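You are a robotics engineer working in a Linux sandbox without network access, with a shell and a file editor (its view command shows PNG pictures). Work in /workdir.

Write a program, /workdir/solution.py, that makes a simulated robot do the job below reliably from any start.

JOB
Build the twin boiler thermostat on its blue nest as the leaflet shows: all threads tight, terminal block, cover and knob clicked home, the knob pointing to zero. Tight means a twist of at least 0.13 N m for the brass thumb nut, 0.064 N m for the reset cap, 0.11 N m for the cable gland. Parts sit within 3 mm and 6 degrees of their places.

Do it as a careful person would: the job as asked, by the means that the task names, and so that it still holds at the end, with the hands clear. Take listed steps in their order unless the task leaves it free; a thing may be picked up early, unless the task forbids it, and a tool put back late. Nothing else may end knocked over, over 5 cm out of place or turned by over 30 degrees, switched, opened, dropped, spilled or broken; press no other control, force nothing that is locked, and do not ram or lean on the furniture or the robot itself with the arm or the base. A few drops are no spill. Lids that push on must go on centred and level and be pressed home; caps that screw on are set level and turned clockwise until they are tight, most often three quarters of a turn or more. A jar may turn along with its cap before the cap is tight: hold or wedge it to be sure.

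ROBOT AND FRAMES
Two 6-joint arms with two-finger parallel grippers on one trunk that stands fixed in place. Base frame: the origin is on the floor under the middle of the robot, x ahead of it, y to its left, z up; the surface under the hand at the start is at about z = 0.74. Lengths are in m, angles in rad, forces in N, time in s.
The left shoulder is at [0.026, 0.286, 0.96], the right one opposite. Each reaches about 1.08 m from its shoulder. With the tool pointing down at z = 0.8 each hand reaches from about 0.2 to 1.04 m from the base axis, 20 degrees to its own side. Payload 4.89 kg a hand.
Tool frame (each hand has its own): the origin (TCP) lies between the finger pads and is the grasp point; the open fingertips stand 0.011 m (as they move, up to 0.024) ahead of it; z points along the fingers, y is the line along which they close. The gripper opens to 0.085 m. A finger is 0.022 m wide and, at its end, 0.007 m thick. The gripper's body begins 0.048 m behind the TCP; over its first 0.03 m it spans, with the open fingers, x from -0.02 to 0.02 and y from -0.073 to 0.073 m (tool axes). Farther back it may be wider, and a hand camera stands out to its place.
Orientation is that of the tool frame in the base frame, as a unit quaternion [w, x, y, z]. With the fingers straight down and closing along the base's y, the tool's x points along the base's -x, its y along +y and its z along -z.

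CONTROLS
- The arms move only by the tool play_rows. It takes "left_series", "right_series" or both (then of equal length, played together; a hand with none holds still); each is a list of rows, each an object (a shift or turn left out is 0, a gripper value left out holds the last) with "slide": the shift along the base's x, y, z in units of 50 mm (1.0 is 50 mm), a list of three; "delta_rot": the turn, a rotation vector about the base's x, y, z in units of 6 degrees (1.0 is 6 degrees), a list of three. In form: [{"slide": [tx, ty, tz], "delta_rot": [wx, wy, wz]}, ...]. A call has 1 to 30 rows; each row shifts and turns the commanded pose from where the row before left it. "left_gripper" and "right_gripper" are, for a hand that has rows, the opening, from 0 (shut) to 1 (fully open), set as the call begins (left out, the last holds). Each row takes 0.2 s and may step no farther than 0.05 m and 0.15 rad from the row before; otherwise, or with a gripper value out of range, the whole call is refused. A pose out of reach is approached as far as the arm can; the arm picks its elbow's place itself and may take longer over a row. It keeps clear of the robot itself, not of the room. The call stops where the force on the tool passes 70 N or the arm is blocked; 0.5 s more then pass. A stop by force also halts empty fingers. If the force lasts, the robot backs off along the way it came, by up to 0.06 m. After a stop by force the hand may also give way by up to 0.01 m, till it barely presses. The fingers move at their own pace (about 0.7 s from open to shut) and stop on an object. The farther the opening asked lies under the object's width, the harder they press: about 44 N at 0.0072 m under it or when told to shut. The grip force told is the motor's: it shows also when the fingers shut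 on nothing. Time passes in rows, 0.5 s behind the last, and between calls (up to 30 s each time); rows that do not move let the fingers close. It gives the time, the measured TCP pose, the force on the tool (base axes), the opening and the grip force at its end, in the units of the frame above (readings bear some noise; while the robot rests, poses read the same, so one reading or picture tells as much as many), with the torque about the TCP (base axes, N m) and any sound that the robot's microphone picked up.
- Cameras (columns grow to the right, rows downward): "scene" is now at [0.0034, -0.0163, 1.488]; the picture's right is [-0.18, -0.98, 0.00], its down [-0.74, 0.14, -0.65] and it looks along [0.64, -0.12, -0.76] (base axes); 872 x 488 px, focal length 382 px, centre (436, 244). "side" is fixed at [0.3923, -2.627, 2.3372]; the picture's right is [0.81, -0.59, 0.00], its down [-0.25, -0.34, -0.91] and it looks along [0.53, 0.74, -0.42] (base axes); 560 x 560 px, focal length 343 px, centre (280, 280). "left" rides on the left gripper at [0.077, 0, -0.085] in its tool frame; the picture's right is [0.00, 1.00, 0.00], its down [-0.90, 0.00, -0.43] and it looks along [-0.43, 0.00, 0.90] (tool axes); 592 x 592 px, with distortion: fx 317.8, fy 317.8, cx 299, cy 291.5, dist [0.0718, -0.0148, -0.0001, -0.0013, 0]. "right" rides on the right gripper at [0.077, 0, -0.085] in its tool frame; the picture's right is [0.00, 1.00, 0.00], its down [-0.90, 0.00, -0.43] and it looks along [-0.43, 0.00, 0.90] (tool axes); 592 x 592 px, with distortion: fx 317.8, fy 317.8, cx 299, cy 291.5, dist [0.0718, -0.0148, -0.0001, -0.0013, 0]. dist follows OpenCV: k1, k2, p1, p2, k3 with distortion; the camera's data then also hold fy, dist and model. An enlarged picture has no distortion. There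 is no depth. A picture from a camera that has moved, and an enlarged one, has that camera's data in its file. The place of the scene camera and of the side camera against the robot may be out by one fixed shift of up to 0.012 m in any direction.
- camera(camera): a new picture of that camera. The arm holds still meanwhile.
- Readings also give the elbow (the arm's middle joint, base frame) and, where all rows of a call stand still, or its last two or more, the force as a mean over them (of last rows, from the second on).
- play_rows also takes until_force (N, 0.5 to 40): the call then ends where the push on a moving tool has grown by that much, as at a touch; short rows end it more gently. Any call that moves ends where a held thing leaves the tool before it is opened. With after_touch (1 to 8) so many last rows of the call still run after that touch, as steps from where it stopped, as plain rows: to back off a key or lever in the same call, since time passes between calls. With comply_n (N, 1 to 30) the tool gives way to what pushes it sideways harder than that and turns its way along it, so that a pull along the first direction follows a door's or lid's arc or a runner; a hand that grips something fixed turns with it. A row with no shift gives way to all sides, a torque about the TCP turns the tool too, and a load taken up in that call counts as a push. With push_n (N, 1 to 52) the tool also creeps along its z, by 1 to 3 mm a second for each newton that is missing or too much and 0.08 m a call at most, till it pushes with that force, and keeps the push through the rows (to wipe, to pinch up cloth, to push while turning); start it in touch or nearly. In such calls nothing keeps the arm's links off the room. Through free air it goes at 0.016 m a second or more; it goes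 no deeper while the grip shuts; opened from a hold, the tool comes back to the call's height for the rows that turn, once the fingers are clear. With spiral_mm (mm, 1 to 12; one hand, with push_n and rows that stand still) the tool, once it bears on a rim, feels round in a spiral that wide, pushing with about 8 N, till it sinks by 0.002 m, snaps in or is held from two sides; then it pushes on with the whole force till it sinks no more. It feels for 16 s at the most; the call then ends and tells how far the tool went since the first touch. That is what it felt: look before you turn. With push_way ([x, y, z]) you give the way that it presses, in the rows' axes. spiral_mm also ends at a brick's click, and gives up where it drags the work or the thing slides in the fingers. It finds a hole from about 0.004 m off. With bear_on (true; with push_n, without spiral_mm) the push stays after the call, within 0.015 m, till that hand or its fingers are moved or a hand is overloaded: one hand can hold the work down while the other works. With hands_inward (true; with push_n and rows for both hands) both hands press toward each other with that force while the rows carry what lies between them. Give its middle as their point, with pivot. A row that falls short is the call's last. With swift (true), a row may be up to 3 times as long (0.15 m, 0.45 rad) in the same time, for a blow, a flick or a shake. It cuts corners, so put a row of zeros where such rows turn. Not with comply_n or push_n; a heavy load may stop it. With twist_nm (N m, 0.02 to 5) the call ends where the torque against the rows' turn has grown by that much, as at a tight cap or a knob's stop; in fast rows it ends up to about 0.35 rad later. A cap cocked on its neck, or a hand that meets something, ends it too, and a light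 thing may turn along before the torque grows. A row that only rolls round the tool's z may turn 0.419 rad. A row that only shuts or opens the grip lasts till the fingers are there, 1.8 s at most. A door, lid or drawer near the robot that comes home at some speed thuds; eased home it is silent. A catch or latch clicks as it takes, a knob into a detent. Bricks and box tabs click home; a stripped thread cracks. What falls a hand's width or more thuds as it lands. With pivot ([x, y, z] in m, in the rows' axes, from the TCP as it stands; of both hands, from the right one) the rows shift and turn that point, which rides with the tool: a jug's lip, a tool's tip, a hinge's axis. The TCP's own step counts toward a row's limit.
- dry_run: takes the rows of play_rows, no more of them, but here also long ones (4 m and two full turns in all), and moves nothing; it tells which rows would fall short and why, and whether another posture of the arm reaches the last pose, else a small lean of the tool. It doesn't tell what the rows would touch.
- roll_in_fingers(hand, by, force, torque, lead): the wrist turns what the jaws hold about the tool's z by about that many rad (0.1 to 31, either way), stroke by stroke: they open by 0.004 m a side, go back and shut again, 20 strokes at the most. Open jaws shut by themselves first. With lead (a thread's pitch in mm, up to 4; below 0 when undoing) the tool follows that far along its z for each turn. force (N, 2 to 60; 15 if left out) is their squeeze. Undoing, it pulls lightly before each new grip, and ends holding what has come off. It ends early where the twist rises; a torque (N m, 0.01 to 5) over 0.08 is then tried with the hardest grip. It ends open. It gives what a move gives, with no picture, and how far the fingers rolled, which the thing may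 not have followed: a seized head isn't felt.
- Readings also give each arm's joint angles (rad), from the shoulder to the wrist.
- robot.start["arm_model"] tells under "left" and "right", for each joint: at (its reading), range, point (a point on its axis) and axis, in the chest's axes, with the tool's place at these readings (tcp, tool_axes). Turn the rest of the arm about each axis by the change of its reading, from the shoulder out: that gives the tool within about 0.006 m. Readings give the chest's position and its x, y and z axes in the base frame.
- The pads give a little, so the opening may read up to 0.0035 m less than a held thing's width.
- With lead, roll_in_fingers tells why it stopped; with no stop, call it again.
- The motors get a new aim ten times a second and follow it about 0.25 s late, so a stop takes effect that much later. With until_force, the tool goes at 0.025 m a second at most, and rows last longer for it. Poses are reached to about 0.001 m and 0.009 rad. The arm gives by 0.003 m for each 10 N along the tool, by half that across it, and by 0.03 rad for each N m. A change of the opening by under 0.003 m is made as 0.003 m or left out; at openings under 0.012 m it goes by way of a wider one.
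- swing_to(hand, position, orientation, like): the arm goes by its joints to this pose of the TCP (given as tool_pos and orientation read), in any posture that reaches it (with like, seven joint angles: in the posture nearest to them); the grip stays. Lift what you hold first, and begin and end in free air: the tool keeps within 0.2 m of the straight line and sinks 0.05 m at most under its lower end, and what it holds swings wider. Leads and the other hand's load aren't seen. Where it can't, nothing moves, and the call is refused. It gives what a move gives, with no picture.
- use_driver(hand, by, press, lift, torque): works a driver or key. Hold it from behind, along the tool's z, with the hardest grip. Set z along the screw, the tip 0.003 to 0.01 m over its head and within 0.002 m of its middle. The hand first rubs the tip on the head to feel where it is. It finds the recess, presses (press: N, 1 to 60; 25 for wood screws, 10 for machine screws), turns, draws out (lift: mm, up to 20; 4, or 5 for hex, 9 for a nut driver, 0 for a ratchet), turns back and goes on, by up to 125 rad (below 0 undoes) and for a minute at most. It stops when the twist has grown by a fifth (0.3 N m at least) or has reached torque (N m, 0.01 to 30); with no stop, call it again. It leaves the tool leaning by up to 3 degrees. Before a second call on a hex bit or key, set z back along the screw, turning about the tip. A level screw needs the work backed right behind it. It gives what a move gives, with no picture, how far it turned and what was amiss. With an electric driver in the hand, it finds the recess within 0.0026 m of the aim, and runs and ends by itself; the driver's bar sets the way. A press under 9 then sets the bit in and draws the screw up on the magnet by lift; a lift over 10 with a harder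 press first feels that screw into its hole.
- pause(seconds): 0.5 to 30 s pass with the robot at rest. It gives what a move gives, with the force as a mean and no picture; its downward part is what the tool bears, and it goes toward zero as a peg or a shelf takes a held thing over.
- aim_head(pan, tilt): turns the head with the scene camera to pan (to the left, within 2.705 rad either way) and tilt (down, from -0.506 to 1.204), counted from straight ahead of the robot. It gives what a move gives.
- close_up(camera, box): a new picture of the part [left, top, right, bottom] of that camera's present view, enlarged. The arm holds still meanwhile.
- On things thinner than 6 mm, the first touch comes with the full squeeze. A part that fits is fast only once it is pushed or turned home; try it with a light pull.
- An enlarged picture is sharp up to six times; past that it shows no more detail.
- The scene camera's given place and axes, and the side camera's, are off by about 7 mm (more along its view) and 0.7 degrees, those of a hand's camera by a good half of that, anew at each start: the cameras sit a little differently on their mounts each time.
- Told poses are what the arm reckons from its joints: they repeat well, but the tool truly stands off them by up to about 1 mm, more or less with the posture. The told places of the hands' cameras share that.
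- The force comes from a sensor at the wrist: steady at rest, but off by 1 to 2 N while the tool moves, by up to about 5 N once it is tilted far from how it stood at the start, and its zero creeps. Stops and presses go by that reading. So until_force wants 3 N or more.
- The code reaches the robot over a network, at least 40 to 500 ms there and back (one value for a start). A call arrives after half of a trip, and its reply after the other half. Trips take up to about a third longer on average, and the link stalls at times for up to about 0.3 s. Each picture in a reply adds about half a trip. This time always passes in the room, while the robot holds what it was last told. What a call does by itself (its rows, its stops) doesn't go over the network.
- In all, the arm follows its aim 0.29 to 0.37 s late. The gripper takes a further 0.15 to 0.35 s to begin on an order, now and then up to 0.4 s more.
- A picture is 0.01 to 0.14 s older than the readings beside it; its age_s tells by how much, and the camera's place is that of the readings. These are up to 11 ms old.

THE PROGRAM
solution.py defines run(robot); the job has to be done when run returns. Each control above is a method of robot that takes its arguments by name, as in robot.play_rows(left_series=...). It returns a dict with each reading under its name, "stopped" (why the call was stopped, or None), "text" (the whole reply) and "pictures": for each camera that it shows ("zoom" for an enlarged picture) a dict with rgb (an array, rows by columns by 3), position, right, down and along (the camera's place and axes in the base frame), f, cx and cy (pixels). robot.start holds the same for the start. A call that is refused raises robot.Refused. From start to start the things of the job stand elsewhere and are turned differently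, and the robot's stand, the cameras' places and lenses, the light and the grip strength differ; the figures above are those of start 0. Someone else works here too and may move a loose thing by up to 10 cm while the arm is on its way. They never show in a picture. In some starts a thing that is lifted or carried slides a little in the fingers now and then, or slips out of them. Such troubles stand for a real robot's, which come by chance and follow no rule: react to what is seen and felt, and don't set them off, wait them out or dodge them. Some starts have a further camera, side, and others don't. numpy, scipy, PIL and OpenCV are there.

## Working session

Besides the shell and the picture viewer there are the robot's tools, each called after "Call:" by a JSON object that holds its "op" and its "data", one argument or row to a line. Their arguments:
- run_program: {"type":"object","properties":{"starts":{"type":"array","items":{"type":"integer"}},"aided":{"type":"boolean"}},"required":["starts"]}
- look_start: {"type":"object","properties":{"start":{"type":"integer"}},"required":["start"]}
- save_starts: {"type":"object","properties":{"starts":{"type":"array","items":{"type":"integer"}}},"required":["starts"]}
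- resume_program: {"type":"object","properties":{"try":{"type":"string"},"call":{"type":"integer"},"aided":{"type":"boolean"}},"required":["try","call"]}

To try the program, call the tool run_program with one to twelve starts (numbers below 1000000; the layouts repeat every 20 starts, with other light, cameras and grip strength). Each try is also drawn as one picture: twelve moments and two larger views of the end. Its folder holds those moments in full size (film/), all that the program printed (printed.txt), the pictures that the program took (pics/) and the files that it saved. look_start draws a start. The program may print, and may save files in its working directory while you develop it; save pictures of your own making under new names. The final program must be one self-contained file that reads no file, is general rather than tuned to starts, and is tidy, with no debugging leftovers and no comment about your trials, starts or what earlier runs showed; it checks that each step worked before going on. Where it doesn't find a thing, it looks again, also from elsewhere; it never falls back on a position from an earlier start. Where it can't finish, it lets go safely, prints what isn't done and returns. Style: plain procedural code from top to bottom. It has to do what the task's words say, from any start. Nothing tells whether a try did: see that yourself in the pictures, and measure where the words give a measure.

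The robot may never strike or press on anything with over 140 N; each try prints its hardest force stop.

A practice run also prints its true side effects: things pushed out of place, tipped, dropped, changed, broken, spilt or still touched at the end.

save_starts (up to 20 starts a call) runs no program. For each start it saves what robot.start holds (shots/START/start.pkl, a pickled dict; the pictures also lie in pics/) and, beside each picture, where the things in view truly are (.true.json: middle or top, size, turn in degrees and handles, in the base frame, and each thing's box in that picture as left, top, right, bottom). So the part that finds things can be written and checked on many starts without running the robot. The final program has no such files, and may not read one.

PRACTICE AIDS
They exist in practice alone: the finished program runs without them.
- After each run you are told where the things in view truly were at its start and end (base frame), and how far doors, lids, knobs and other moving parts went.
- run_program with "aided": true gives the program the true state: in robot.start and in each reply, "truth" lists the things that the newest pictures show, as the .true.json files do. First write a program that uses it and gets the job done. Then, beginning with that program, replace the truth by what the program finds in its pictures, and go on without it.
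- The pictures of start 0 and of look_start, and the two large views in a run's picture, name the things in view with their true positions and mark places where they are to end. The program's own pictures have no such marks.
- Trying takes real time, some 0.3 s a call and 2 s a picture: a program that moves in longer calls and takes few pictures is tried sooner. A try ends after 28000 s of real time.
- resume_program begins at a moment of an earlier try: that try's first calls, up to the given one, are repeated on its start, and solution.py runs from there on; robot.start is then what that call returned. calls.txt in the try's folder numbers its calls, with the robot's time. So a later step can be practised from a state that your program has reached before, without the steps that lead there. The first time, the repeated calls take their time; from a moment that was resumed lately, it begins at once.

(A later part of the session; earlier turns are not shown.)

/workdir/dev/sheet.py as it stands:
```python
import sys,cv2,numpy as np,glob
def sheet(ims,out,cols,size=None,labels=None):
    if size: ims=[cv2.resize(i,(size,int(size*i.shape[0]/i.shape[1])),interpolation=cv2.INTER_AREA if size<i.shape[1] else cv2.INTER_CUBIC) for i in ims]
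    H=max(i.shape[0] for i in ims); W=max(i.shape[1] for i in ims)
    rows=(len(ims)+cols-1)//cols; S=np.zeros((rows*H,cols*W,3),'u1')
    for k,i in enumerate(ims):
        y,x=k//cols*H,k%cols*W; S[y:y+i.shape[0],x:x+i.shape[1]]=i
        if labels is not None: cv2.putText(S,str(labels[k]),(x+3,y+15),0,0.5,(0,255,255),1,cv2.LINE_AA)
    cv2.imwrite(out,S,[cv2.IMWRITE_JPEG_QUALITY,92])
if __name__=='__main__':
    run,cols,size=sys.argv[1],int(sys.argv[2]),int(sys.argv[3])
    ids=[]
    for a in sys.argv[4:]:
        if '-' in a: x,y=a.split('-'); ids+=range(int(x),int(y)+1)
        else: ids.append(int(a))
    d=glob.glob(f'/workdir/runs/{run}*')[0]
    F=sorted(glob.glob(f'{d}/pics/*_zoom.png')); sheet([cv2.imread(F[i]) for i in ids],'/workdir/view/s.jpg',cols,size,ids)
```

Call:
{"op": "run_program", "data": {
  "starts": [103,104,105,106,107,108,109,110]
}}

```text
start 103: the program ran to its end; ended at 1410 s after 778 calls; force stops 0; side effects: none; picture: runs/029_start103/film.png
truly, at the start (base frame, m): thermostat chassis middle [0.495, 0.185, 0.783], turned -90.0 degrees; bulb sensor middle [0.619, -0.082, 0.786], turned 140.0 degrees; ceramic switch deck middle [0.765, 0.073, 0.755], turned 69.0 degrees; push pin middle [0.783, 0.155, 0.75], turned 74.0 degrees; copper contact blade middle [0.83, 0.252, 0.744], turned -145.0 degrees; return spring middle [0.811, -0.041, 0.747], turned -151.0 degrees; bulb sensor middle [0.582, 0.138, 0.751], turned 51.0 degrees; ceramic switch deck middle [0.534, -0.078, 0.755], turned 144.0 degrees; push pin middle [0.633, 0.344, 0.75], turned 14.0 degrees; copper contact blade middle [0.459, 0.324, 0.744], turned -73.0 degrees; return spring middle [0.55, -0.236, 0.747], turned -138.0 degrees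; spindle bridge middle [0.517, -0.31, 0.766], turned -16.0 degrees; dial bezel middle [0.513, -0.29, 0.744], turned 145.0 degrees; terminal block middle [0.665, -0.272, 0.748], turned -106.0 degrees; brass thumb nut middle [0.448, -0.441, 0.745], turned 54.0 degrees; brass thumb nut middle [0.766, -0.184, 0.745], turned 74.0 degrees
truly, at the end (base frame, m): thermostat chassis middle [0.62, -0.05, 0.845], turned -90.0 degrees; bulb sensor middle [0.62, -0.014, 0.791], turned -102.0 degrees; ceramic switch deck middle [0.62, -0.014, 0.847], turned -89.0 degrees; push pin middle [0.619, -0.062, 0.84], turned 0.0 degrees; copper contact blade middle [0.62, -0.015, 0.855], turned 91.0 degrees; bulb sensor middle [0.62, -0.062, 0.791], turned 118.0 degrees; ceramic switch deck middle [0.62, -0.062, 0.847], turned -90.0 degrees; push pin middle [0.619, -0.015, 0.84], turned -77.0 degrees; copper contact blade middle [0.619, -0.062, 0.855], turned -91.0 degrees; spindle bridge middle [0.621, -0.038, 0.885], turned -90.0 degrees; dial bezel middle [0.62, -0.014, 0.891], turned 115.0 degrees; terminal block middle [0.62, -0.121, 0.824], turned -91.0 degrees; brass thumb nut middle [0.62, 0.022, 0.875], turned 131.0 degrees; brass thumb nut middle [0.62, -0.098, 0.875], turned 94.0 degrees; thermostat cover middle [0.62, -0.05, 0.854], turned -90.0 degrees; pointer knob middle [0.621, -0.014, 0.901], turned -91.0 degrees
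The thermostat is built.

start 104: the program ran to its end; ended at 1477 s after 783 calls; force stops 0; side effects: none; picture: runs/029_start104/film.png
truly, at the start (base frame, m): thermostat chassis middle [0.593, 0.17, 0.783], turned -90.0 degrees; bulb sensor middle [0.815, -0.025, 0.751], turned -166.0 degrees; ceramic switch deck middle [0.579, 0.342, 0.755], turned 93.0 degrees; push pin middle [0.521, 0.26, 0.75], turned -117.0 degrees; copper contact blade middle [0.692, 0.158, 0.744], turned -143.0 degrees; return spring middle [0.794, -0.083, 0.747], turned 169.0 degrees; bulb sensor middle [0.816, 0.098, 0.751], turned 96.0 degrees; ceramic switch deck middle [0.948, 0.313, 0.755], turned -146.0 degrees; push pin middle [0.693, 0.274, 0.75], turned -19.0 degrees; copper contact blade middle [0.763, 0.403, 0.744], turned 171.0 degrees; return spring middle [0.737, -0.192, 0.747], turned -118.0 degrees; spindle bridge middle [0.62, -0.126, 0.764], turned 72.0 degrees; dial bezel middle [0.556, -0.495, 0.744], turned 0.0 degrees; terminal block middle [0.548, -0.143, 0.748], turned 177.0 degrees; brass thumb nut middle [0.577, -0.286, 0.745], turned -144.0 degrees; brass thumb nut middle [0.656, -0.31, 0.745], turned 38.0 degrees
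truly, at the end (base frame, m): thermostat chassis middle [0.72, -0.05, 0.845], turned -90.0 degrees; bulb sensor middle [0.72, -0.062, 0.791], turned -66.0 degrees; ceramic switch deck middle [0.719, -0.062, 0.847], turned -90.0 degrees; push pin middle [0.72, -0.015, 0.84], turned 153.0 degrees; copper contact blade middle [0.719, -0.014, 0.855], turned 90.0 degrees; return spring middle [0.719, -0.031, 0.859], turned -41.0 degrees; bulb sensor middle [0.72, -0.015, 0.791], turned -101.0 degrees; ceramic switch deck middle [0.719, -0.014, 0.847], turned -90.0 degrees; push pin middle [0.72, -0.063, 0.84], turned -109.0 degrees; copper contact blade middle [0.719, -0.062, 0.855], turned 90.0 degrees; return spring middle [0.72, -0.078, 0.859], turned -14.0 degrees; spindle bridge middle [0.72, -0.038, 0.885], turned -90.0 degrees; dial bezel middle [0.72, -0.015, 0.891], turned 15.0 degrees; terminal block middle [0.72, -0.121, 0.824], turned -90.0 degrees; brass thumb nut middle [0.72, -0.098, 0.875], turned -128.0 degrees; brass thumb nut middle [0.72, 0.022, 0.875], turned 98.0 degrees
The thermostat is built.

start 105: the program ran to its end; ended at 1227 s after 713 calls; force stops 0; side effects: none; picture: runs/029_start105/film.png
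truly, at the start (base frame, m): thermostat chassis middle [0.499, 0.109, 0.781], turned 110.0 degrees; bulb sensor middle [0.783, 0.5, 0.751], turned -150.0 degrees; ceramic switch deck middle [0.607, 0.489, 0.755], turned 56.0 degrees; push pin middle [0.729, 0.396, 0.75], turned 52.0 degrees; copper contact blade middle [0.47, 0.398, 0.744], turned -49.0 degrees; return spring middle [0.684, -0.109, 0.747], turned 163.0 degrees; bulb sensor middle [0.592, 0.221, 0.751], turned -171.0 degrees; ceramic switch deck middle [0.463, 0.488, 0.755], turned -111.0 degrees; push pin middle [0.479, 0.24, 0.75], turned -168.0 degrees; copper contact blade middle [0.802, 0.395, 0.744], turned -90.0 degrees; return spring middle [0.768, -0.105, 0.747], turned 97.0 degrees; spindle bridge middle [0.719, 0.187, 0.76], turned 175.0 degrees; dial bezel middle [0.667, -0.394, 0.744], turned -45.0 degrees; terminal block middle [0.768, 0.093, 0.748], turned -71.0 degrees; brass thumb nut middle [0.47, -0.165, 0.745], turned -102.0 degrees; brass thumb nut middle [0.552, -0.052, 0.745], turned 90.0 degrees
truly, at the end (base frame, m): thermostat chassis middle [0.62, 0.05, 0.845], turned -90.0 degrees; bulb sensor middle [0.62, 0.038, 0.791], turned 61.0 degrees; ceramic switch deck middle [0.62, 0.038, 0.847], turned -89.0 degrees; push pin middle [0.62, 0.085, 0.84], turned -70.0 degrees; copper contact blade middle [0.619, 0.085, 0.855], turned -90.0 degrees; return spring middle [0.62, 0.07, 0.859], turned 178.0 degrees; bulb sensor middle [0.62, 0.086, 0.791], turned -136.0 degrees; ceramic switch deck middle [0.62, 0.086, 0.847], turned -90.0 degrees; push pin middle [0.621, 0.037, 0.84], turned 102.0 degrees; copper contact blade middle [0.62, 0.037, 0.855], turned 90.0 degrees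; return spring middle [0.62, 0.021, 0.859], turned 127.0 degrees; spindle bridge middle [0.62, 0.062, 0.885], turned -90.0 degrees; dial bezel middle [0.62, 0.086, 0.891], turned -1.0 degrees; terminal block middle [0.62, -0.021, 0.824], turned -90.0 degrees; brass thumb nut middle [0.62, 0.122, 0.875], turned -9.0 degrees; thermostat cover middle [0.62, 0.05, 0.854], turned -90.0 degrees
The thermostat is built.

start 106: the program ran to its end; ended at 1551 s after 774 calls; force stops 0; side effects: none; picture: runs/029_start106/film.png
truly, at the start (base frame, m): thermostat chassis middle [0.746, 0.439, 0.775], turned -137.0 degrees; bulb sensor middle [0.48, 0.313, 0.756], turned -18.0 degrees; ceramic switch deck middle [0.492, 0.504, 0.755], turned 47.0 degrees; push pin middle [0.647, 0.166, 0.75], turned -15.0 degrees; copper contact blade middle [0.612, 0.346, 0.744], turned 178.0 degrees; return spring middle [0.606, -0.092, 0.747], turned -85.0 degrees; bulb sensor middle [0.612, 0.223, 0.751], turned -141.0 degrees; ceramic switch deck middle [0.493, 0.158, 0.755], turned -125.0 degrees; push pin middle [0.614, 0.291, 0.75], turned -153.0 degrees; copper contact blade middle [0.672, 0.271, 0.744], turned 96.0 degrees; return spring middle [0.58, -0.389, 0.747], turned -121.0 degrees; spindle bridge middle [0.494, -0.051, 0.758], turned -51.0 degrees; dial bezel middle [0.513, -0.179, 0.744], turned 173.0 degrees; terminal block middle [0.86, -0.248, 0.748], turned -65.0 degrees; brass thumb nut middle [0.731, -0.23, 0.745], turned -57.0 degrees; brass thumb nut middle [0.689, -0.181, 0.745], turned -39.0 degrees
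truly, at the end (base frame, m): thermostat chassis middle [0.62, 0.05, 0.845], turned -90.0 degrees; bulb sensor middle [0.62, 0.086, 0.791], turned -88.0 degrees; ceramic switch deck middle [0.62, 0.086, 0.847], turned -89.0 degrees; push pin middle [0.621, 0.086, 0.84], turned -13.0 degrees; copper contact blade middle [0.62, 0.086, 0.855], turned 91.0 degrees; bulb sensor middle [0.621, 0.038, 0.791], turned -106.0 degrees; ceramic switch deck middle [0.621, 0.039, 0.847], turned -90.0 degrees; push pin middle [0.621, 0.038, 0.84], turned 134.0 degrees; copper contact blade middle [0.621, 0.039, 0.855], turned 90.0 degrees; dial bezel middle [0.621, 0.087, 0.891], turned -172.0 degrees; thermostat cover middle [0.62, 0.05, 0.854], turned -90.0 degrees; pointer knob middle [0.621, 0.086, 0.901], turned -89.0 degrees; reset cap middle [0.62, 0.038, 0.895], turned -114.0 degrees; cable gland middle [0.62, -0.014, 0.898], turned -9.0 degrees
The thermostat is built.

start 107: the program ran to its end; ended at 3317 s after 1436 calls; force stops 0; side effects: tw nut0 on the floor; picture: runs/029_start107/film.png
truly, at the start (base frame, m): thermostat chassis middle [0.508, 0.191, 0.783], turned -100.0 degrees; bulb sensor middle [0.548, 0.0, 0.751], turned 20.0 degrees; ceramic switch deck middle [0.718, 0.337, 0.755], turned -22.0 degrees; push pin middle [0.641, 0.231, 0.75], turned 132.0 degrees; copper contact blade middle [0.543, 0.419, 0.744], turned 2.0 degrees; return spring middle [0.702, 0.055, 0.747], turned -113.0 degrees; bulb sensor middle [0.628, 0.468, 0.751], turned -9.0 degrees; ceramic switch deck middle [0.779, 0.194, 0.755], turned -99.0 degrees; copper contact blade middle [0.481, 0.409, 0.744], turned 130.0 degrees; return spring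 middle [0.758, -0.276, 0.747], turned 49.0 degrees; spindle bridge middle [0.493, -0.002, 0.767], turned -90.0 degrees; dial bezel middle [0.666, -0.511, 0.744], turned 103.0 degrees; terminal block middle [0.748, 0.003, 0.748], turned -141.0 degrees; brass thumb nut middle [0.417, -0.073, 0.745], turned 108.0 degrees; brass thumb nut middle [0.703, -0.205, 0.745], turned -114.0 degrees; thermostat cover middle [0.867, -0.303, 0.769], turned 111.0 degrees
truly, at the end (base frame, m): thermostat chassis middle [0.62, -0.05, 0.845], turned -90.0 degrees; bulb sensor middle [0.62, -0.015, 0.791], turned 10.0 degrees; ceramic switch deck middle [0.62, -0.015, 0.847], turned -90.0 degrees; push pin middle [0.621, -0.014, 0.84], turned 42.0 degrees; copper contact blade middle [0.621, -0.062, 0.855], turned -90.0 degrees; return spring middle [0.621, -0.031, 0.859], turned 157.0 degrees; bulb sensor middle [0.62, -0.063, 0.791], turned -73.0 degrees; ceramic switch deck middle [0.62, -0.062, 0.847], turned -90.0 degrees; copper contact blade middle [0.62, -0.014, 0.855], turned 90.0 degrees; return spring middle [0.621, -0.079, 0.859], turned 110.0 degrees; spindle bridge middle [0.62, -0.038, 0.885], turned -90.0 degrees; dial bezel middle [0.666, -0.511, 0.744], turned 103.0 degrees; terminal block middle [0.619, -0.121, 0.824], turned -90.0 degrees; brass thumb nut middle [0.972, 0.473, 0.01], turned -166.0 degrees; brass thumb nut middle [0.62, 0.022, 0.875], turned -6.0 degrees; thermostat cover middle [0.867, -0.303, 0.769], turned 111.0 degrees
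Not done: nut, cover, gland, cap, bezel, knob

start 108: the program ran to its end; ended at 1583 s after 863 calls; force stops 0; side effects: none; picture: runs/029_start108/film.png
truly, at the start (base frame, m): thermostat chassis middle [0.495, 0.285, 0.783], turned -90.0 degrees; bulb sensor middle [0.81, 0.386, 0.751], turned -119.0 degrees; ceramic switch deck middle [0.464, 0.452, 0.755], turned 106.0 degrees; push pin middle [0.605, 0.329, 0.75], turned 117.0 degrees; copper contact blade middle [0.678, 0.512, 0.744], turned -51.0 degrees; return spring middle [0.511, 0.165, 0.747], turned 30.0 degrees; bulb sensor middle [0.603, 0.187, 0.755], turned -155.0 degrees; ceramic switch deck middle [0.721, 0.095, 0.755], turned 19.0 degrees; push pin middle [0.444, 0.175, 0.75], turned 169.0 degrees; copper contact blade middle [0.547, 0.279, 0.744], turned 155.0 degrees; return spring middle [0.635, -0.097, 0.747], turned 66.0 degrees; spindle bridge middle [0.539, 0.088, 0.768], turned 5.0 degrees; dial bezel middle [0.623, -0.286, 0.744], turned 178.0 degrees; terminal block middle [0.491, -0.138, 0.748], turned -11.0 degrees; brass thumb nut middle [0.683, -0.123, 0.745], turned 1.0 degrees; brass thumb nut middle [0.778, -0.244, 0.745], turned -3.0 degrees
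truly, at the end (base frame, m): thermostat chassis middle [0.62, 0.05, 0.845], turned -90.0 degrees; bulb sensor middle [0.62, 0.038, 0.791], turned -105.0 degrees; ceramic switch deck middle [0.62, 0.038, 0.847], turned -90.0 degrees; push pin middle [0.62, 0.086, 0.84], turned 27.0 degrees; copper contact blade middle [0.62, 0.038, 0.855], turned -90.0 degrees; return spring middle [0.621, 0.022, 0.859], turned -16.0 degrees; bulb sensor middle [0.62, 0.086, 0.791], turned 104.0 degrees; ceramic switch deck middle [0.62, 0.086, 0.847], turned -90.0 degrees; push pin middle [0.62, 0.037, 0.84], turned 94.0 degrees; copper contact blade middle [0.62, 0.086, 0.855], turned 90.0 degrees; spindle bridge middle [0.62, 0.062, 0.885], turned -90.0 degrees; dial bezel middle [0.62, 0.085, 0.891], turned -138.0 degrees; thermostat cover middle [0.62, 0.05, 0.854], turned -90.0 degrees; pointer knob middle [0.62, 0.086, 0.901], turned -90.0 degrees; reset cap middle [0.62, 0.038, 0.895], turned -121.0 degrees; cable gland middle [0.62, -0.014, 0.898], turned -44.0 degrees
The thermostat is built.

start 109: the program ran to its end; ended at 1594 s after 842 calls; force stops 0; side effects: none; picture: runs/029_start109/film.png
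truly, at the start (base frame, m): thermostat chassis middle [0.589, 0.103, 0.783], turned -63.0 degrees; bulb sensor middle [0.853, 0.265, 0.751], turned 106.0 degrees; ceramic switch deck middle [0.826, -0.062, 0.755], turned 41.0 degrees; copper contact blade middle [0.761, 0.103, 0.744], turned 103.0 degrees; return spring middle [0.65, -0.369, 0.747], turned -171.0 degrees; bulb sensor middle [0.743, -0.075, 0.758], turned -49.0 degrees; ceramic switch deck middle [0.715, 0.238, 0.755], turned -15.0 degrees; copper contact blade middle [0.708, 0.107, 0.744], turned 162.0 degrees; return spring middle [0.673, -0.51, 0.747], turned -98.0 degrees; spindle bridge middle [0.604, -0.202, 0.758], turned 153.0 degrees; dial bezel middle [0.896, -0.269, 0.744], turned 43.0 degrees; terminal block middle [0.613, -0.494, 0.748], turned 9.0 degrees; brass thumb nut middle [0.561, -0.035, 0.745], turned -46.0 degrees; brass thumb nut middle [0.548, -0.479, 0.745], turned 11.0 degrees; thermostat cover middle [0.824, -0.241, 0.769], turned 51.0 degrees; pointer knob middle [0.59, -0.347, 0.75], turned -11.0 degrees
truly, at the end (base frame, m): thermostat chassis middle [0.72, -0.1, 0.845], turned -90.0 degrees; bulb sensor middle [0.72, -0.113, 0.791], turned -60.0 degrees; ceramic switch deck middle [0.72, -0.064, 0.847], turned -90.0 degrees; copper contact blade middle [0.72, -0.112, 0.855], turned -91.0 degrees; bulb sensor middle [0.72, -0.064, 0.791], turned 59.0 degrees; ceramic switch deck middle [0.72, -0.112, 0.847], turned -90.0 degrees; copper contact blade middle [0.721, -0.064, 0.855], turned 90.0 degrees; spindle bridge middle [0.72, -0.088, 0.885], turned -90.0 degrees; dial bezel middle [0.72, -0.064, 0.891], turned 88.0 degrees; brass thumb nut middle [0.72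, -0.148, 0.875], turned 37.0 degrees; thermostat cover middle [0.72, -0.1, 0.854], turned -90.0 degrees; pointer knob middle [0.721, -0.064, 0.901], turned -89.0 degrees; reset cap middle [0.72, -0.112, 0.895], turned -149.0 degrees; cable gland middle [0.72, -0.164, 0.898], turned 146.0 degrees
The thermostat is built.

start 110: the program ran to its end; ended at 2053 s after 888 calls; force stops 0; side effects: none; picture: runs/029_start110/film.png
truly, at the start (base frame, m): thermostat chassis middle [0.621, 0.233, 0.775], turned 54.0 degrees; bulb sensor middle [0.932, 0.362, 0.751], turned 138.0 degrees; ceramic switch deck middle [0.728, 0.424, 0.755], turned 119.0 degrees; push pin middle [0.723, 0.139, 0.75], turned 92.0 degrees; copper contact blade middle [0.592, 0.411, 0.744], turned 101.0 degrees; bulb sensor middle [0.832, 0.181, 0.751], turned 2.0 degrees; ceramic switch deck middle [0.502, -0.22, 0.755], turned 153.0 degrees; push pin middle [0.578, 0.418, 0.75], turned -41.0 degrees; copper contact blade middle [0.644, 0.139, 0.744], turned -162.0 degrees; return spring middle [0.833, -0.049, 0.747], turned -11.0 degrees; spindle bridge middle [0.766, 0.037, 0.763], turned -14.0 degrees; dial bezel middle [0.783, -0.462, 0.744], turned -172.0 degrees; terminal block middle [0.615, -0.384, 0.748], turned 131.0 degrees; brass thumb nut middle [0.589, -0.301, 0.745], turned -108.0 degrees; brass thumb nut middle [0.498, -0.323, 0.745], turned 66.0 degrees; thermostat cover middle [0.814, -0.35, 0.769], turned 18.0 degrees
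truly, at the end (base frame, m): thermostat chassis middle [0.67, -0.05, 0.845], turned -90.0 degrees; bulb sensor middle [0.67, -0.063, 0.791], turned -167.0 degrees; ceramic switch deck middle [0.67, -0.063, 0.847], turned -90.0 degrees; push pin middle [0.67, -0.062, 0.84], turned -6.0 degrees; copper contact blade middle [0.67, -0.063, 0.855], turned -90.0 degrees; bulb sensor middle [0.67, -0.015, 0.791], turned 60.0 degrees; ceramic switch deck middle [0.67, -0.015, 0.847], turned -90.0 degrees; push pin middle [0.669, -0.014, 0.84], turned -147.0 degrees; copper contact blade middle [0.669, -0.015, 0.855], turned 90.0 degrees; return spring middle [0.67, -0.078, 0.859], turned 34.0 degrees; spindle bridge middle [0.67, -0.039, 0.885], turned -90.0 degrees; dial bezel middle [0.67, -0.015, 0.891], turned 9.0 degrees; thermostat cover middle [0.67, -0.05, 0.854], turned -90.0 degrees; pointer knob middle [0.67, -0.015, 0.901], turned -91.0 degrees; reset cap middle [0.67, -0.062, 0.895], turned -78.0 degrees; cable gland middle [0.669, -0.114, 0.898], turned -50.0 degrees
The thermostat is built.
```

```bash
cd /workdir; grep -n "nut\|DROP" runs/029_start107/notes.txt | cut -c1-200 | head -40; for s in 103 104 105 106 107 108 109 110; do f=runs/029_start$s/log.txt; echo "== $s nat $(grep -c '^    #.*held thing left' $f) prac $(grep -c 'PRACTICE DROP' $f): $(grep -E "TAKE FAILED|NO PLAN|insert .* False|stayed .* False|in hand .* False|PRESS ON|PUSH|CAME OFF|screw .* False|Not sure|moved True|EXCEPTION" $f | sed -E 's/\[[0-9]+ t[0-9]+ r[0-9]+\]//' | awk '{print $1,$2,$3,($1=="TAKE"?$4:"")}' | sort | uniq -c | tr -s ' ' | tr '\n' ';' | cut -c1-300)"; done
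```

```text
35:    [384 t739 r1163] PRACTICE DROP bridge [ -49. -127.   96.] up[0.11 0.   0.99]
53:  [443 t903 r1338] nut [155.  83.   5.] up[ 0.04 -0.03  1.  ] right w20 z3.7 3>0 way1.0 to SEAT 0s
54:      insert nut True h[4.59] off[0.   0.28] calls1
55:      tighten nut 0.194 calls6
56:      screw nut True turned 6.03
57:  [495 t1025 r1495] nut [  23. -203.    5.] up[ 0. -0.  1.] right w20 z2.2 0>0 way1.0 to SEAT 0s
58:    [505 t1041 r1505] PRACTICE DROP nut [  24. -190.   82.] up[-0. -0.  1.]
60:    [507 t1044 r1507] PUT FAILED nut held
61:    [507 t1044 r1507] SET ASIDE nut gap0.0
62:    [510 t1049 r1509] LOOK FOR nut [  24. -190.   82.] up[-0. -0.  1.] tumbled
63:      search nut 1s e0.71 c0.62 [  27. -190.    5.] up[-0.02 -0.01  1.  ]
64:      search nut anyhow 3s e0.71 c0.61 [  27. -190.    5.] up[-0.02 -0.02  1.  ]
67:  [524 t1086 r1540] nut [  27. -190.    5.] up[-0. -0.  1.] right w20 z2.2 0>0 way1.0 to SEAT 0s
68:    [534 t1107 r1553] PRACTICE DROP nut [  34. -134.  107.] up[-0. -0.  1.]
70:    [536 t1110 r1555] PUT FAILED nut held
71:    [536 t1110 r1555] SET ASIDE nut gap0.0
72:    [539 t1116 r1558] LOOK FOR nut [  34. -134.  107.] up[0.   0.01 1.  ] tumbled
73:      search nut 0s None
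74:      search nut anyhow 0s None
75:      search nut 0s None
76:      search nut anyhow 3s None
77:      search nut 1s None
78:      search nut anyhow 7s None
79:      search nut 0s None
80:      search nut anyhow 2s None
81:      search nut 0s None
82:      search nut anyhow 4s None
83:      search nut 0s None
84:      search nut anyhow 0s None
85:      search nut 0s None
86:      search nut anyhow 4s None
88:    [631 t1338 r1731] LOOK FOR nut False tumbled
89:      search nut 1s None
90:      search nut anyhow 6s e0.35 c0.20 [ 448. -206.    9.] up[0.76 0.32 0.57]
91:      search nut 0s None
92:      search nut anyhow 4s e0.48 c0.25 [-643.  477.   14.] up[ 0.95  0.3  -0.03]
95:  [695 t1482 r1874] NO PLAN nut [-643.  477.   14.] up[ 0.95  0.3  -0.03] 20s
96:    [695 t1482 r1874] LOOK FOR nut [-643.  477.   14.] up[ 0.95  0.3  -0.03] tumbled
97:      search nut 0s None
98:      search nut anyhow 0s None
== 103 nat 0 prac 0:  1 TAKE FAILED cover replan;
== 104 nat 2 prac 0:  1 PRESS ON terminal ; 1 TAKE FAILED blade lost; 1 TAKE FAILED nut held; 1 TAKE FAILED sensor held;
== 105 nat 0 prac 0: 
== 106 nat 0 prac 0:  1 TAKE FAILED cap lost; 1 TAKE FAILED cover replan; 2 in hand cover ;
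== 107 nat 0 prac 3:  1 NO PLAN nut ; 1 TAKE FAILED bridge lost; 2 TAKE FAILED nut lost; 1 TAKE FAILED nut replan;
== 108 nat 2 prac 2:  1 TAKE FAILED chassis held; 1 TAKE FAILED cover replan;
== 109 nat 0 prac 5:  1 TAKE FAILED gland held; 1 insert bridge False ;
== 110 nat 0 prac 2:  2 NO PLAN bezel ; 1 PUSH bezel [-61. ; 1 TAKE FAILED bezel lost; 1 TAKE FAILED deck lost;
```

```bash
cd /workdir; cat dev/drops.py; export OMP_NUM_THREADS=1; python3 dev/drops.py 2>&1 | head -150 | cut -c1-130
```

```text
import re,glob,numpy as np
num=r'\[\s*(-?\d+)\.?\s+(-?\d+)\.?\s+(-?\d+)\.?\s*\]'
rows=[]
for f in sorted(glob.glob('/workdir/runs/*/log.txt')):
    L=[l for l in open(f).read().split('\n') if '[' in l[:6] or 'PRACTICE' in l]
    if int(f.split('/')[-2][:3])<14: continue
    for i,l in enumerate(L):
        m=re.search(r'LOOK FOR (\w+) '+num+'.*tumbled',l)
        if not m or not any('SET ASIDE' in x for x in L[i-2:i]): continue
        a=np.array(m.groups()[1:],float); pr=any('PRACTICE' in x for x in L[max(i-14,0):i])
        r=next((x for x in L[i+1:] if '] -> ' in x),''); m2=re.search(num,r.split('->')[-1])
        b=np.array(m2.groups(),float) if m2 else np.full(3,np.nan)
        rows.append((m.group(1),pr,a,b,f.split('/')[-2]))
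print(len(rows),'drops',sum(r[1] for r in rows),'practice')
for k in sorted({r[0] for r in rows}):
    print(k,' '.join(f"{'p' if r[1] else ''}h{r[2][2]:.0f}:{np.linalg.norm((r[3]-r[2])[:2]):.0f}" for r in sorted(rows,key=lambda r:r[2][2]) if r[0]==k))
d=np.array([[r[2][2],np.linalg.norm((r[3]-r[2])[:2]),r[2][1],r[3][1]] for r in rows])
for lo,hi in((0,80),(80,110),(110,160),(160,400)):
    s=d[(d[:,0]>=lo)&(d[:,0]<hi)]; print(lo,hi,len(s),np.nanquantile(s[:,1],[.5,.75,.9,1]).round(),np.isnan(s[:,1]).sum())
print('y at drop',np.quantile(d[:,2],[0,.1,.25,.5]),'y found',np.sort(d[:,3])[:10],np.sort(-d[:,3])[:5])
157 drops 83 practice
bezel h73:1 ph79:4 h121:57 ph165:80 h174:32 ph189:1 h191:11 h195:78 ph196:51
blade ph55:2 ph79:13 ph90:13 ph94:40 ph94:nan ph96:1 ph96:33 ph162:81 ph163:108 ph163:146
bridge ph48:1 h89:2 h89:4 h91:11 ph96:7 h97:60 ph100:29 ph106:9 h135:181 h159:36 h173:23 h175:38 ph176:39 h177:43
chassis h41:1 h63:3 h74:62 h103:3 h110:16 ph113:2 ph115:16 ph135:23 ph135:7 h138:137
cover h30:32 h31:85 ph68:1 h107:2 h108:66 h108:9 h118:120 h119:1 ph120:181 h124:47 h124:14 ph146:40 h156:74 ph163:18 ph164:133 ph2
deck h33:23 h84:6 h85:1 h85:6 h86:1 ph91:6 ph106:5 ph108:6 h111:83 h116:32 ph120:46 h129:60 h142:12 ph142:155 ph158:18 ph159:16 h1
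gland h10:1 h10:1 h10:0 h12:17 h43:12 ph49:2 ph89:nan ph89:29 ph89:nan
knob h80:16 h92:157 h93:38 ph105:64 ph111:106
nut ph28:2 ph55:0 ph55:15 h76:61 ph82:3 h103:77 ph107:nan ph118:31 h149:46 ph179:2
pin ph74:15 ph81:44 ph82:84 ph86:381 ph89:151 ph145:3 ph153:0 ph155:155 ph162:3 ph166:91
sensor h12:nan h22:52 ph28:33 h38:nan h43:nan ph48:60 h58:15 h67:nan h81:14 h81:4 h82:85 ph86:32 h88:26 ph94:220 ph94:0 ph95:8 ph9
spring h76:55 h116:68 h153:125 ph157:54 ph159:1
terminal h77:1 ph83:22 ph93:60 ph101:33 ph146:104 ph156:1 ph169:2
0 80 33 [12. 32. 60. 85.] 4
80 110 49 [ 16.  60. 125. 381.] 4
110 160 46 [ 36.  83. 133. 181.] 1
160 400 29 [ 39.  80. 116. 146.] 1
y at drop [-190.  -121.2  -40.    23. ] y found [-190. -183. -155. -150. -147. -146. -139. -133. -133. -131.] [-317. -252. -227. -
```

```bash
cd /workdir; grep -n "cover" runs/029_start106/notes.txt | cut -c1-200 | head -20; echo; grep -n -B6 -A8 "insert bridge False" runs/029_start109/notes.txt | cut -c1-200 | head -30; echo; grep -n "bezel" runs/029_start110/notes.txt | cut -c1-200 | head -30
```

```text
46:  [542 t1026 r1627] cover [ 73. 119.  29.] up[ 0. -1. -0.] right w71 z35.6 45>45 way1.0 to [230. 110.  88.] up[1. 0. 0.] 16s
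47:      in hand cover True scores [] pads[-1.14 -0.01  3.23] r[-0.09 -1.91  0.35] n648 gap70.7
48:      in hand cover True scores [] pads[-0.21  0.03 -0.21] r[0.26 0.34 0.19] n535 gap70.7
49:  [561 t1071 r1673] cover [231. 110.  88.] up[ 1. -0. -0.] right w58 z63.1 45>45 way1.0 to [230. 110.  38.] up[0. 0. 1.] 13s
50:    [563 t1089 r1683] TAKE FAILED cover replan
52:  [571 t1106 r1713] cover [230. 111.  88.] up[-1. -0. -0.] right w58 z63.1 45>45 way1.0 to [230. 110.  38.] up[0. 0. 1.] 14s
53:      in hand cover False scores [] pads[0. 0. 0.] r[ 0.  0. -0.] n1056 gap57.9
54:    [582 t1146 r1742] PUT FAILED cover held
55:    [582 t1146 r1742] SET ASIDE cover gap57.9
56:      in hand cover False scores [] pads[0. 0. 0.] r[ 0.  0. -0.] n1056 gap57.9
57:    [585 t1156 r1759] PUT FAILED cover held
58:    [589 t1168 r1769] LOOK FOR cover [460. 232.  31.] up[ 0.02 -0.    1.  ] tumbled
59:      search cover 2s e0.60 c0.73 [461. 317.  38.] up[-0. -0.  1.]
60:      search cover anyhow 14s e0.60 c0.73 [461. 317.  38.] up[-0. -0.  1.]
62:  [595 t1184 r1798] cover [461. 317.  39.] up[-0. -0.  1.] right w58 z51.0 0>0 way1.0 to SEAT 0s
63:      insert cover True h[0.78] off[0.16 0.28] calls1

47-      insert spring True h[0.23] off[0.52 0.22] calls1
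48-  [383 t697 r1112] spring [270. -69.   7.] up[-0.02 -0.    1.  ] right w10 z8.8 1>0 way1.0 to SEAT 1s
49-      insert spring True h[0.51] off[-0.   -0.85] calls1
50-  [404 t724 r1149] terminal [ 394. -107.    8.] up[ 0.01 -0.    1.  ] right w40 z6.6 0>0 way1.0 to SEAT 1s
51-      insert terminal True h[1.12] off[0.2  0.16] calls1
52-  [426 t756 r1205] bridge [ 102. -116.   18.] up[0.   0.01 1.  ] right w31 z2.8 0>0 way1.0 to SEAT 10s
53:      insert bridge False h[11.21, 5.51] off[ 0.08 -0.19] calls2
54-      in hand bridge True scores [] pads[-0.16 -0.03  0.03] r[-0.1  -2.23  0.15] n1098 gap30.7
55-      insert bridge True h[-0.34, 0.06] off[2.94 0.  ] calls2
56-  [459 t824 r1321] nut [ 380. -172.    5.] up[-0.03 -0.02  1.  ] right w20 z3.7 2>0 way1.0 to SEAT 1s
57-    [469 t840 r1333] PRACTICE DROP nut [163. -90. 118.] up[-0.01  0.01  1.  ]
58-      travel failed right bring 3 calls t: 843.6 left_tool_pos: [0.4213, 0.6203, 1.0991] left_orientation: [-0.004, -0.001, 1.0, 0.001] left_ft_force: [0.7, 0.0, 0.1] left_mean force: [0.97, 0.04, 
59-    [471 t844 r1336] PUT FAILED nut held
60-    [471 t844 r1336] SET ASIDE nut gap0.0
61-    [474 t848 r1339] LOOK FOR nut [163. -90. 118.] up[-0.01  0.01  1.  ] tumbled

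76:  [746 t1639 r2280] bezel [412. 113.   3.] up[-0.  0.  1.] right w44 z1.7 0>0 way1.0 to SEAT 1s
77:    [756 t1659 r2296] PRACTICE DROP bezel [ 74.  27. 196.] up[0. 0. 1.]
79:    [758 t1663 r2299] PUT FAILED bezel held
80:    [758 t1663 r2299] SET ASIDE bezel gap0.0
81:    [761 t1669 r2303] LOOK FOR bezel [ 74.  27. 196.] up[0.01 0.   1.  ] tumbled
82:      search bezel 1s None
83:      search bezel anyhow 7s e0.54 c0.50 [24. 38. 23.] up[0.98 0.03 0.17]
85:  [769 t1687 r2361] NO PLAN bezel [24. 38. 23.] up[0.98 0.03 0.17] 36s
86:    [769 t1687 r2361] LOOK FOR bezel [24. 38. 23.] up[0.98 0.03 0.17] tumbled
87:      search bezel 1s None
88:      search bezel anyhow 4s e0.58 c0.50 [  4. -47.  21.] up[ 0.8  -0.43  0.42]
90:  [776 t1740 r2418] bezel [  4. -47.  21.] up[ 0.8  -0.43  0.42] right w44 z3.6 25>29 way1.0 to [330. 234.  21.] up[0.87 0.   0.49] 22s
91:    [778 t1772 r2435] TAKE FAILED bezel lost
92:    [778 t1772 r2435] LOOK FOR bezel [  4. -47.  21.] up[ 0.8  -0.43  0.42] tumbled
93:      search bezel 1s None
94:      search bezel anyhow 6s e0.52 c0.50 [-61.  43.  19.] up[1.   0.04 0.07]
96:  [784 t1789 r2454] NO PLAN bezel [-61.  43.  19.] up[1.   0.04 0.07] 1s
97:  [784 t1789 r2462] PUSH bezel [-61.  43.  19.] up[1.   0.04 0.07] ('left', array([-0.45, -0.45, -0.77]), array([44., 18.,  0.]))
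98:    [789 t1826 r2482] LOOK FOR bezel [-16.  61.  19.] up[1.   0.04 0.07] tumbled
99:      search bezel 3s e0.56 c0.50 [-271.   20.    2.] up[0.01 0.   1.  ]
100:      search bezel anyhow 13s e0.56 c0.50 [-271.   20.    2.] up[-0.01 -0.01  1.  ]
103:  [842 t1952 r2595] bezel [-271.   20.    4.] up[0. 0. 1.] left w44 z1.7 0>0 way1.0 to SEAT 1s
104:      insert bezel True h[-0.11] off[ 0.71 -0.52] calls1
```

```bash
cd /workdir; cat dev/ov.py | head -20; export OMP_NUM_THREADS=1; python3 dev/ov.py 029_start106 571 586; cp view/s.jpg view/s1.jpg; python3 dev/ov.py 029_start110 761 845 'search'; cp view/s.jpg view/s2.jpg; grep -n "#57[1-9] \|#58[0-9] \|fit cover" runs/029_start106/log.txt | sed -n '/#571/,/#589/p' | cut -c1-210 | head -30
```

```text
import sys,glob,cv2,os
sys.path.insert(0,'/workdir/dev')
from sheet import sheet
d=glob.glob(f'/workdir/runs/{sys.argv[1]}*')[0] if not os.path.isdir('/workdir/runs/'+sys.argv[1]) else '/workdir/runs/'+sys.argv[1]
a,b=int(sys.argv[2]),int(sys.argv[3]); pat=sys.argv[4] if len(sys.argv)>4 else ''
F=[f for f in sorted(glob.glob(d+'/ov/*.jpg')) if a<=int(os.path.basename(f)[:4])<=b and pat in os.path.basename(f)]
F=list({os.path.basename(f)[:4]:f for f in F}.values())
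n=len(F); sheet([cv2.imread(f) for f in F],'/workdir/view/s.jpg',4 if n<=12 else 5 if n<=20 else 6 if n<=30 else 8,420 if n<=12 else 360 if n<=20 else 300 if n<=30 else 240)
```

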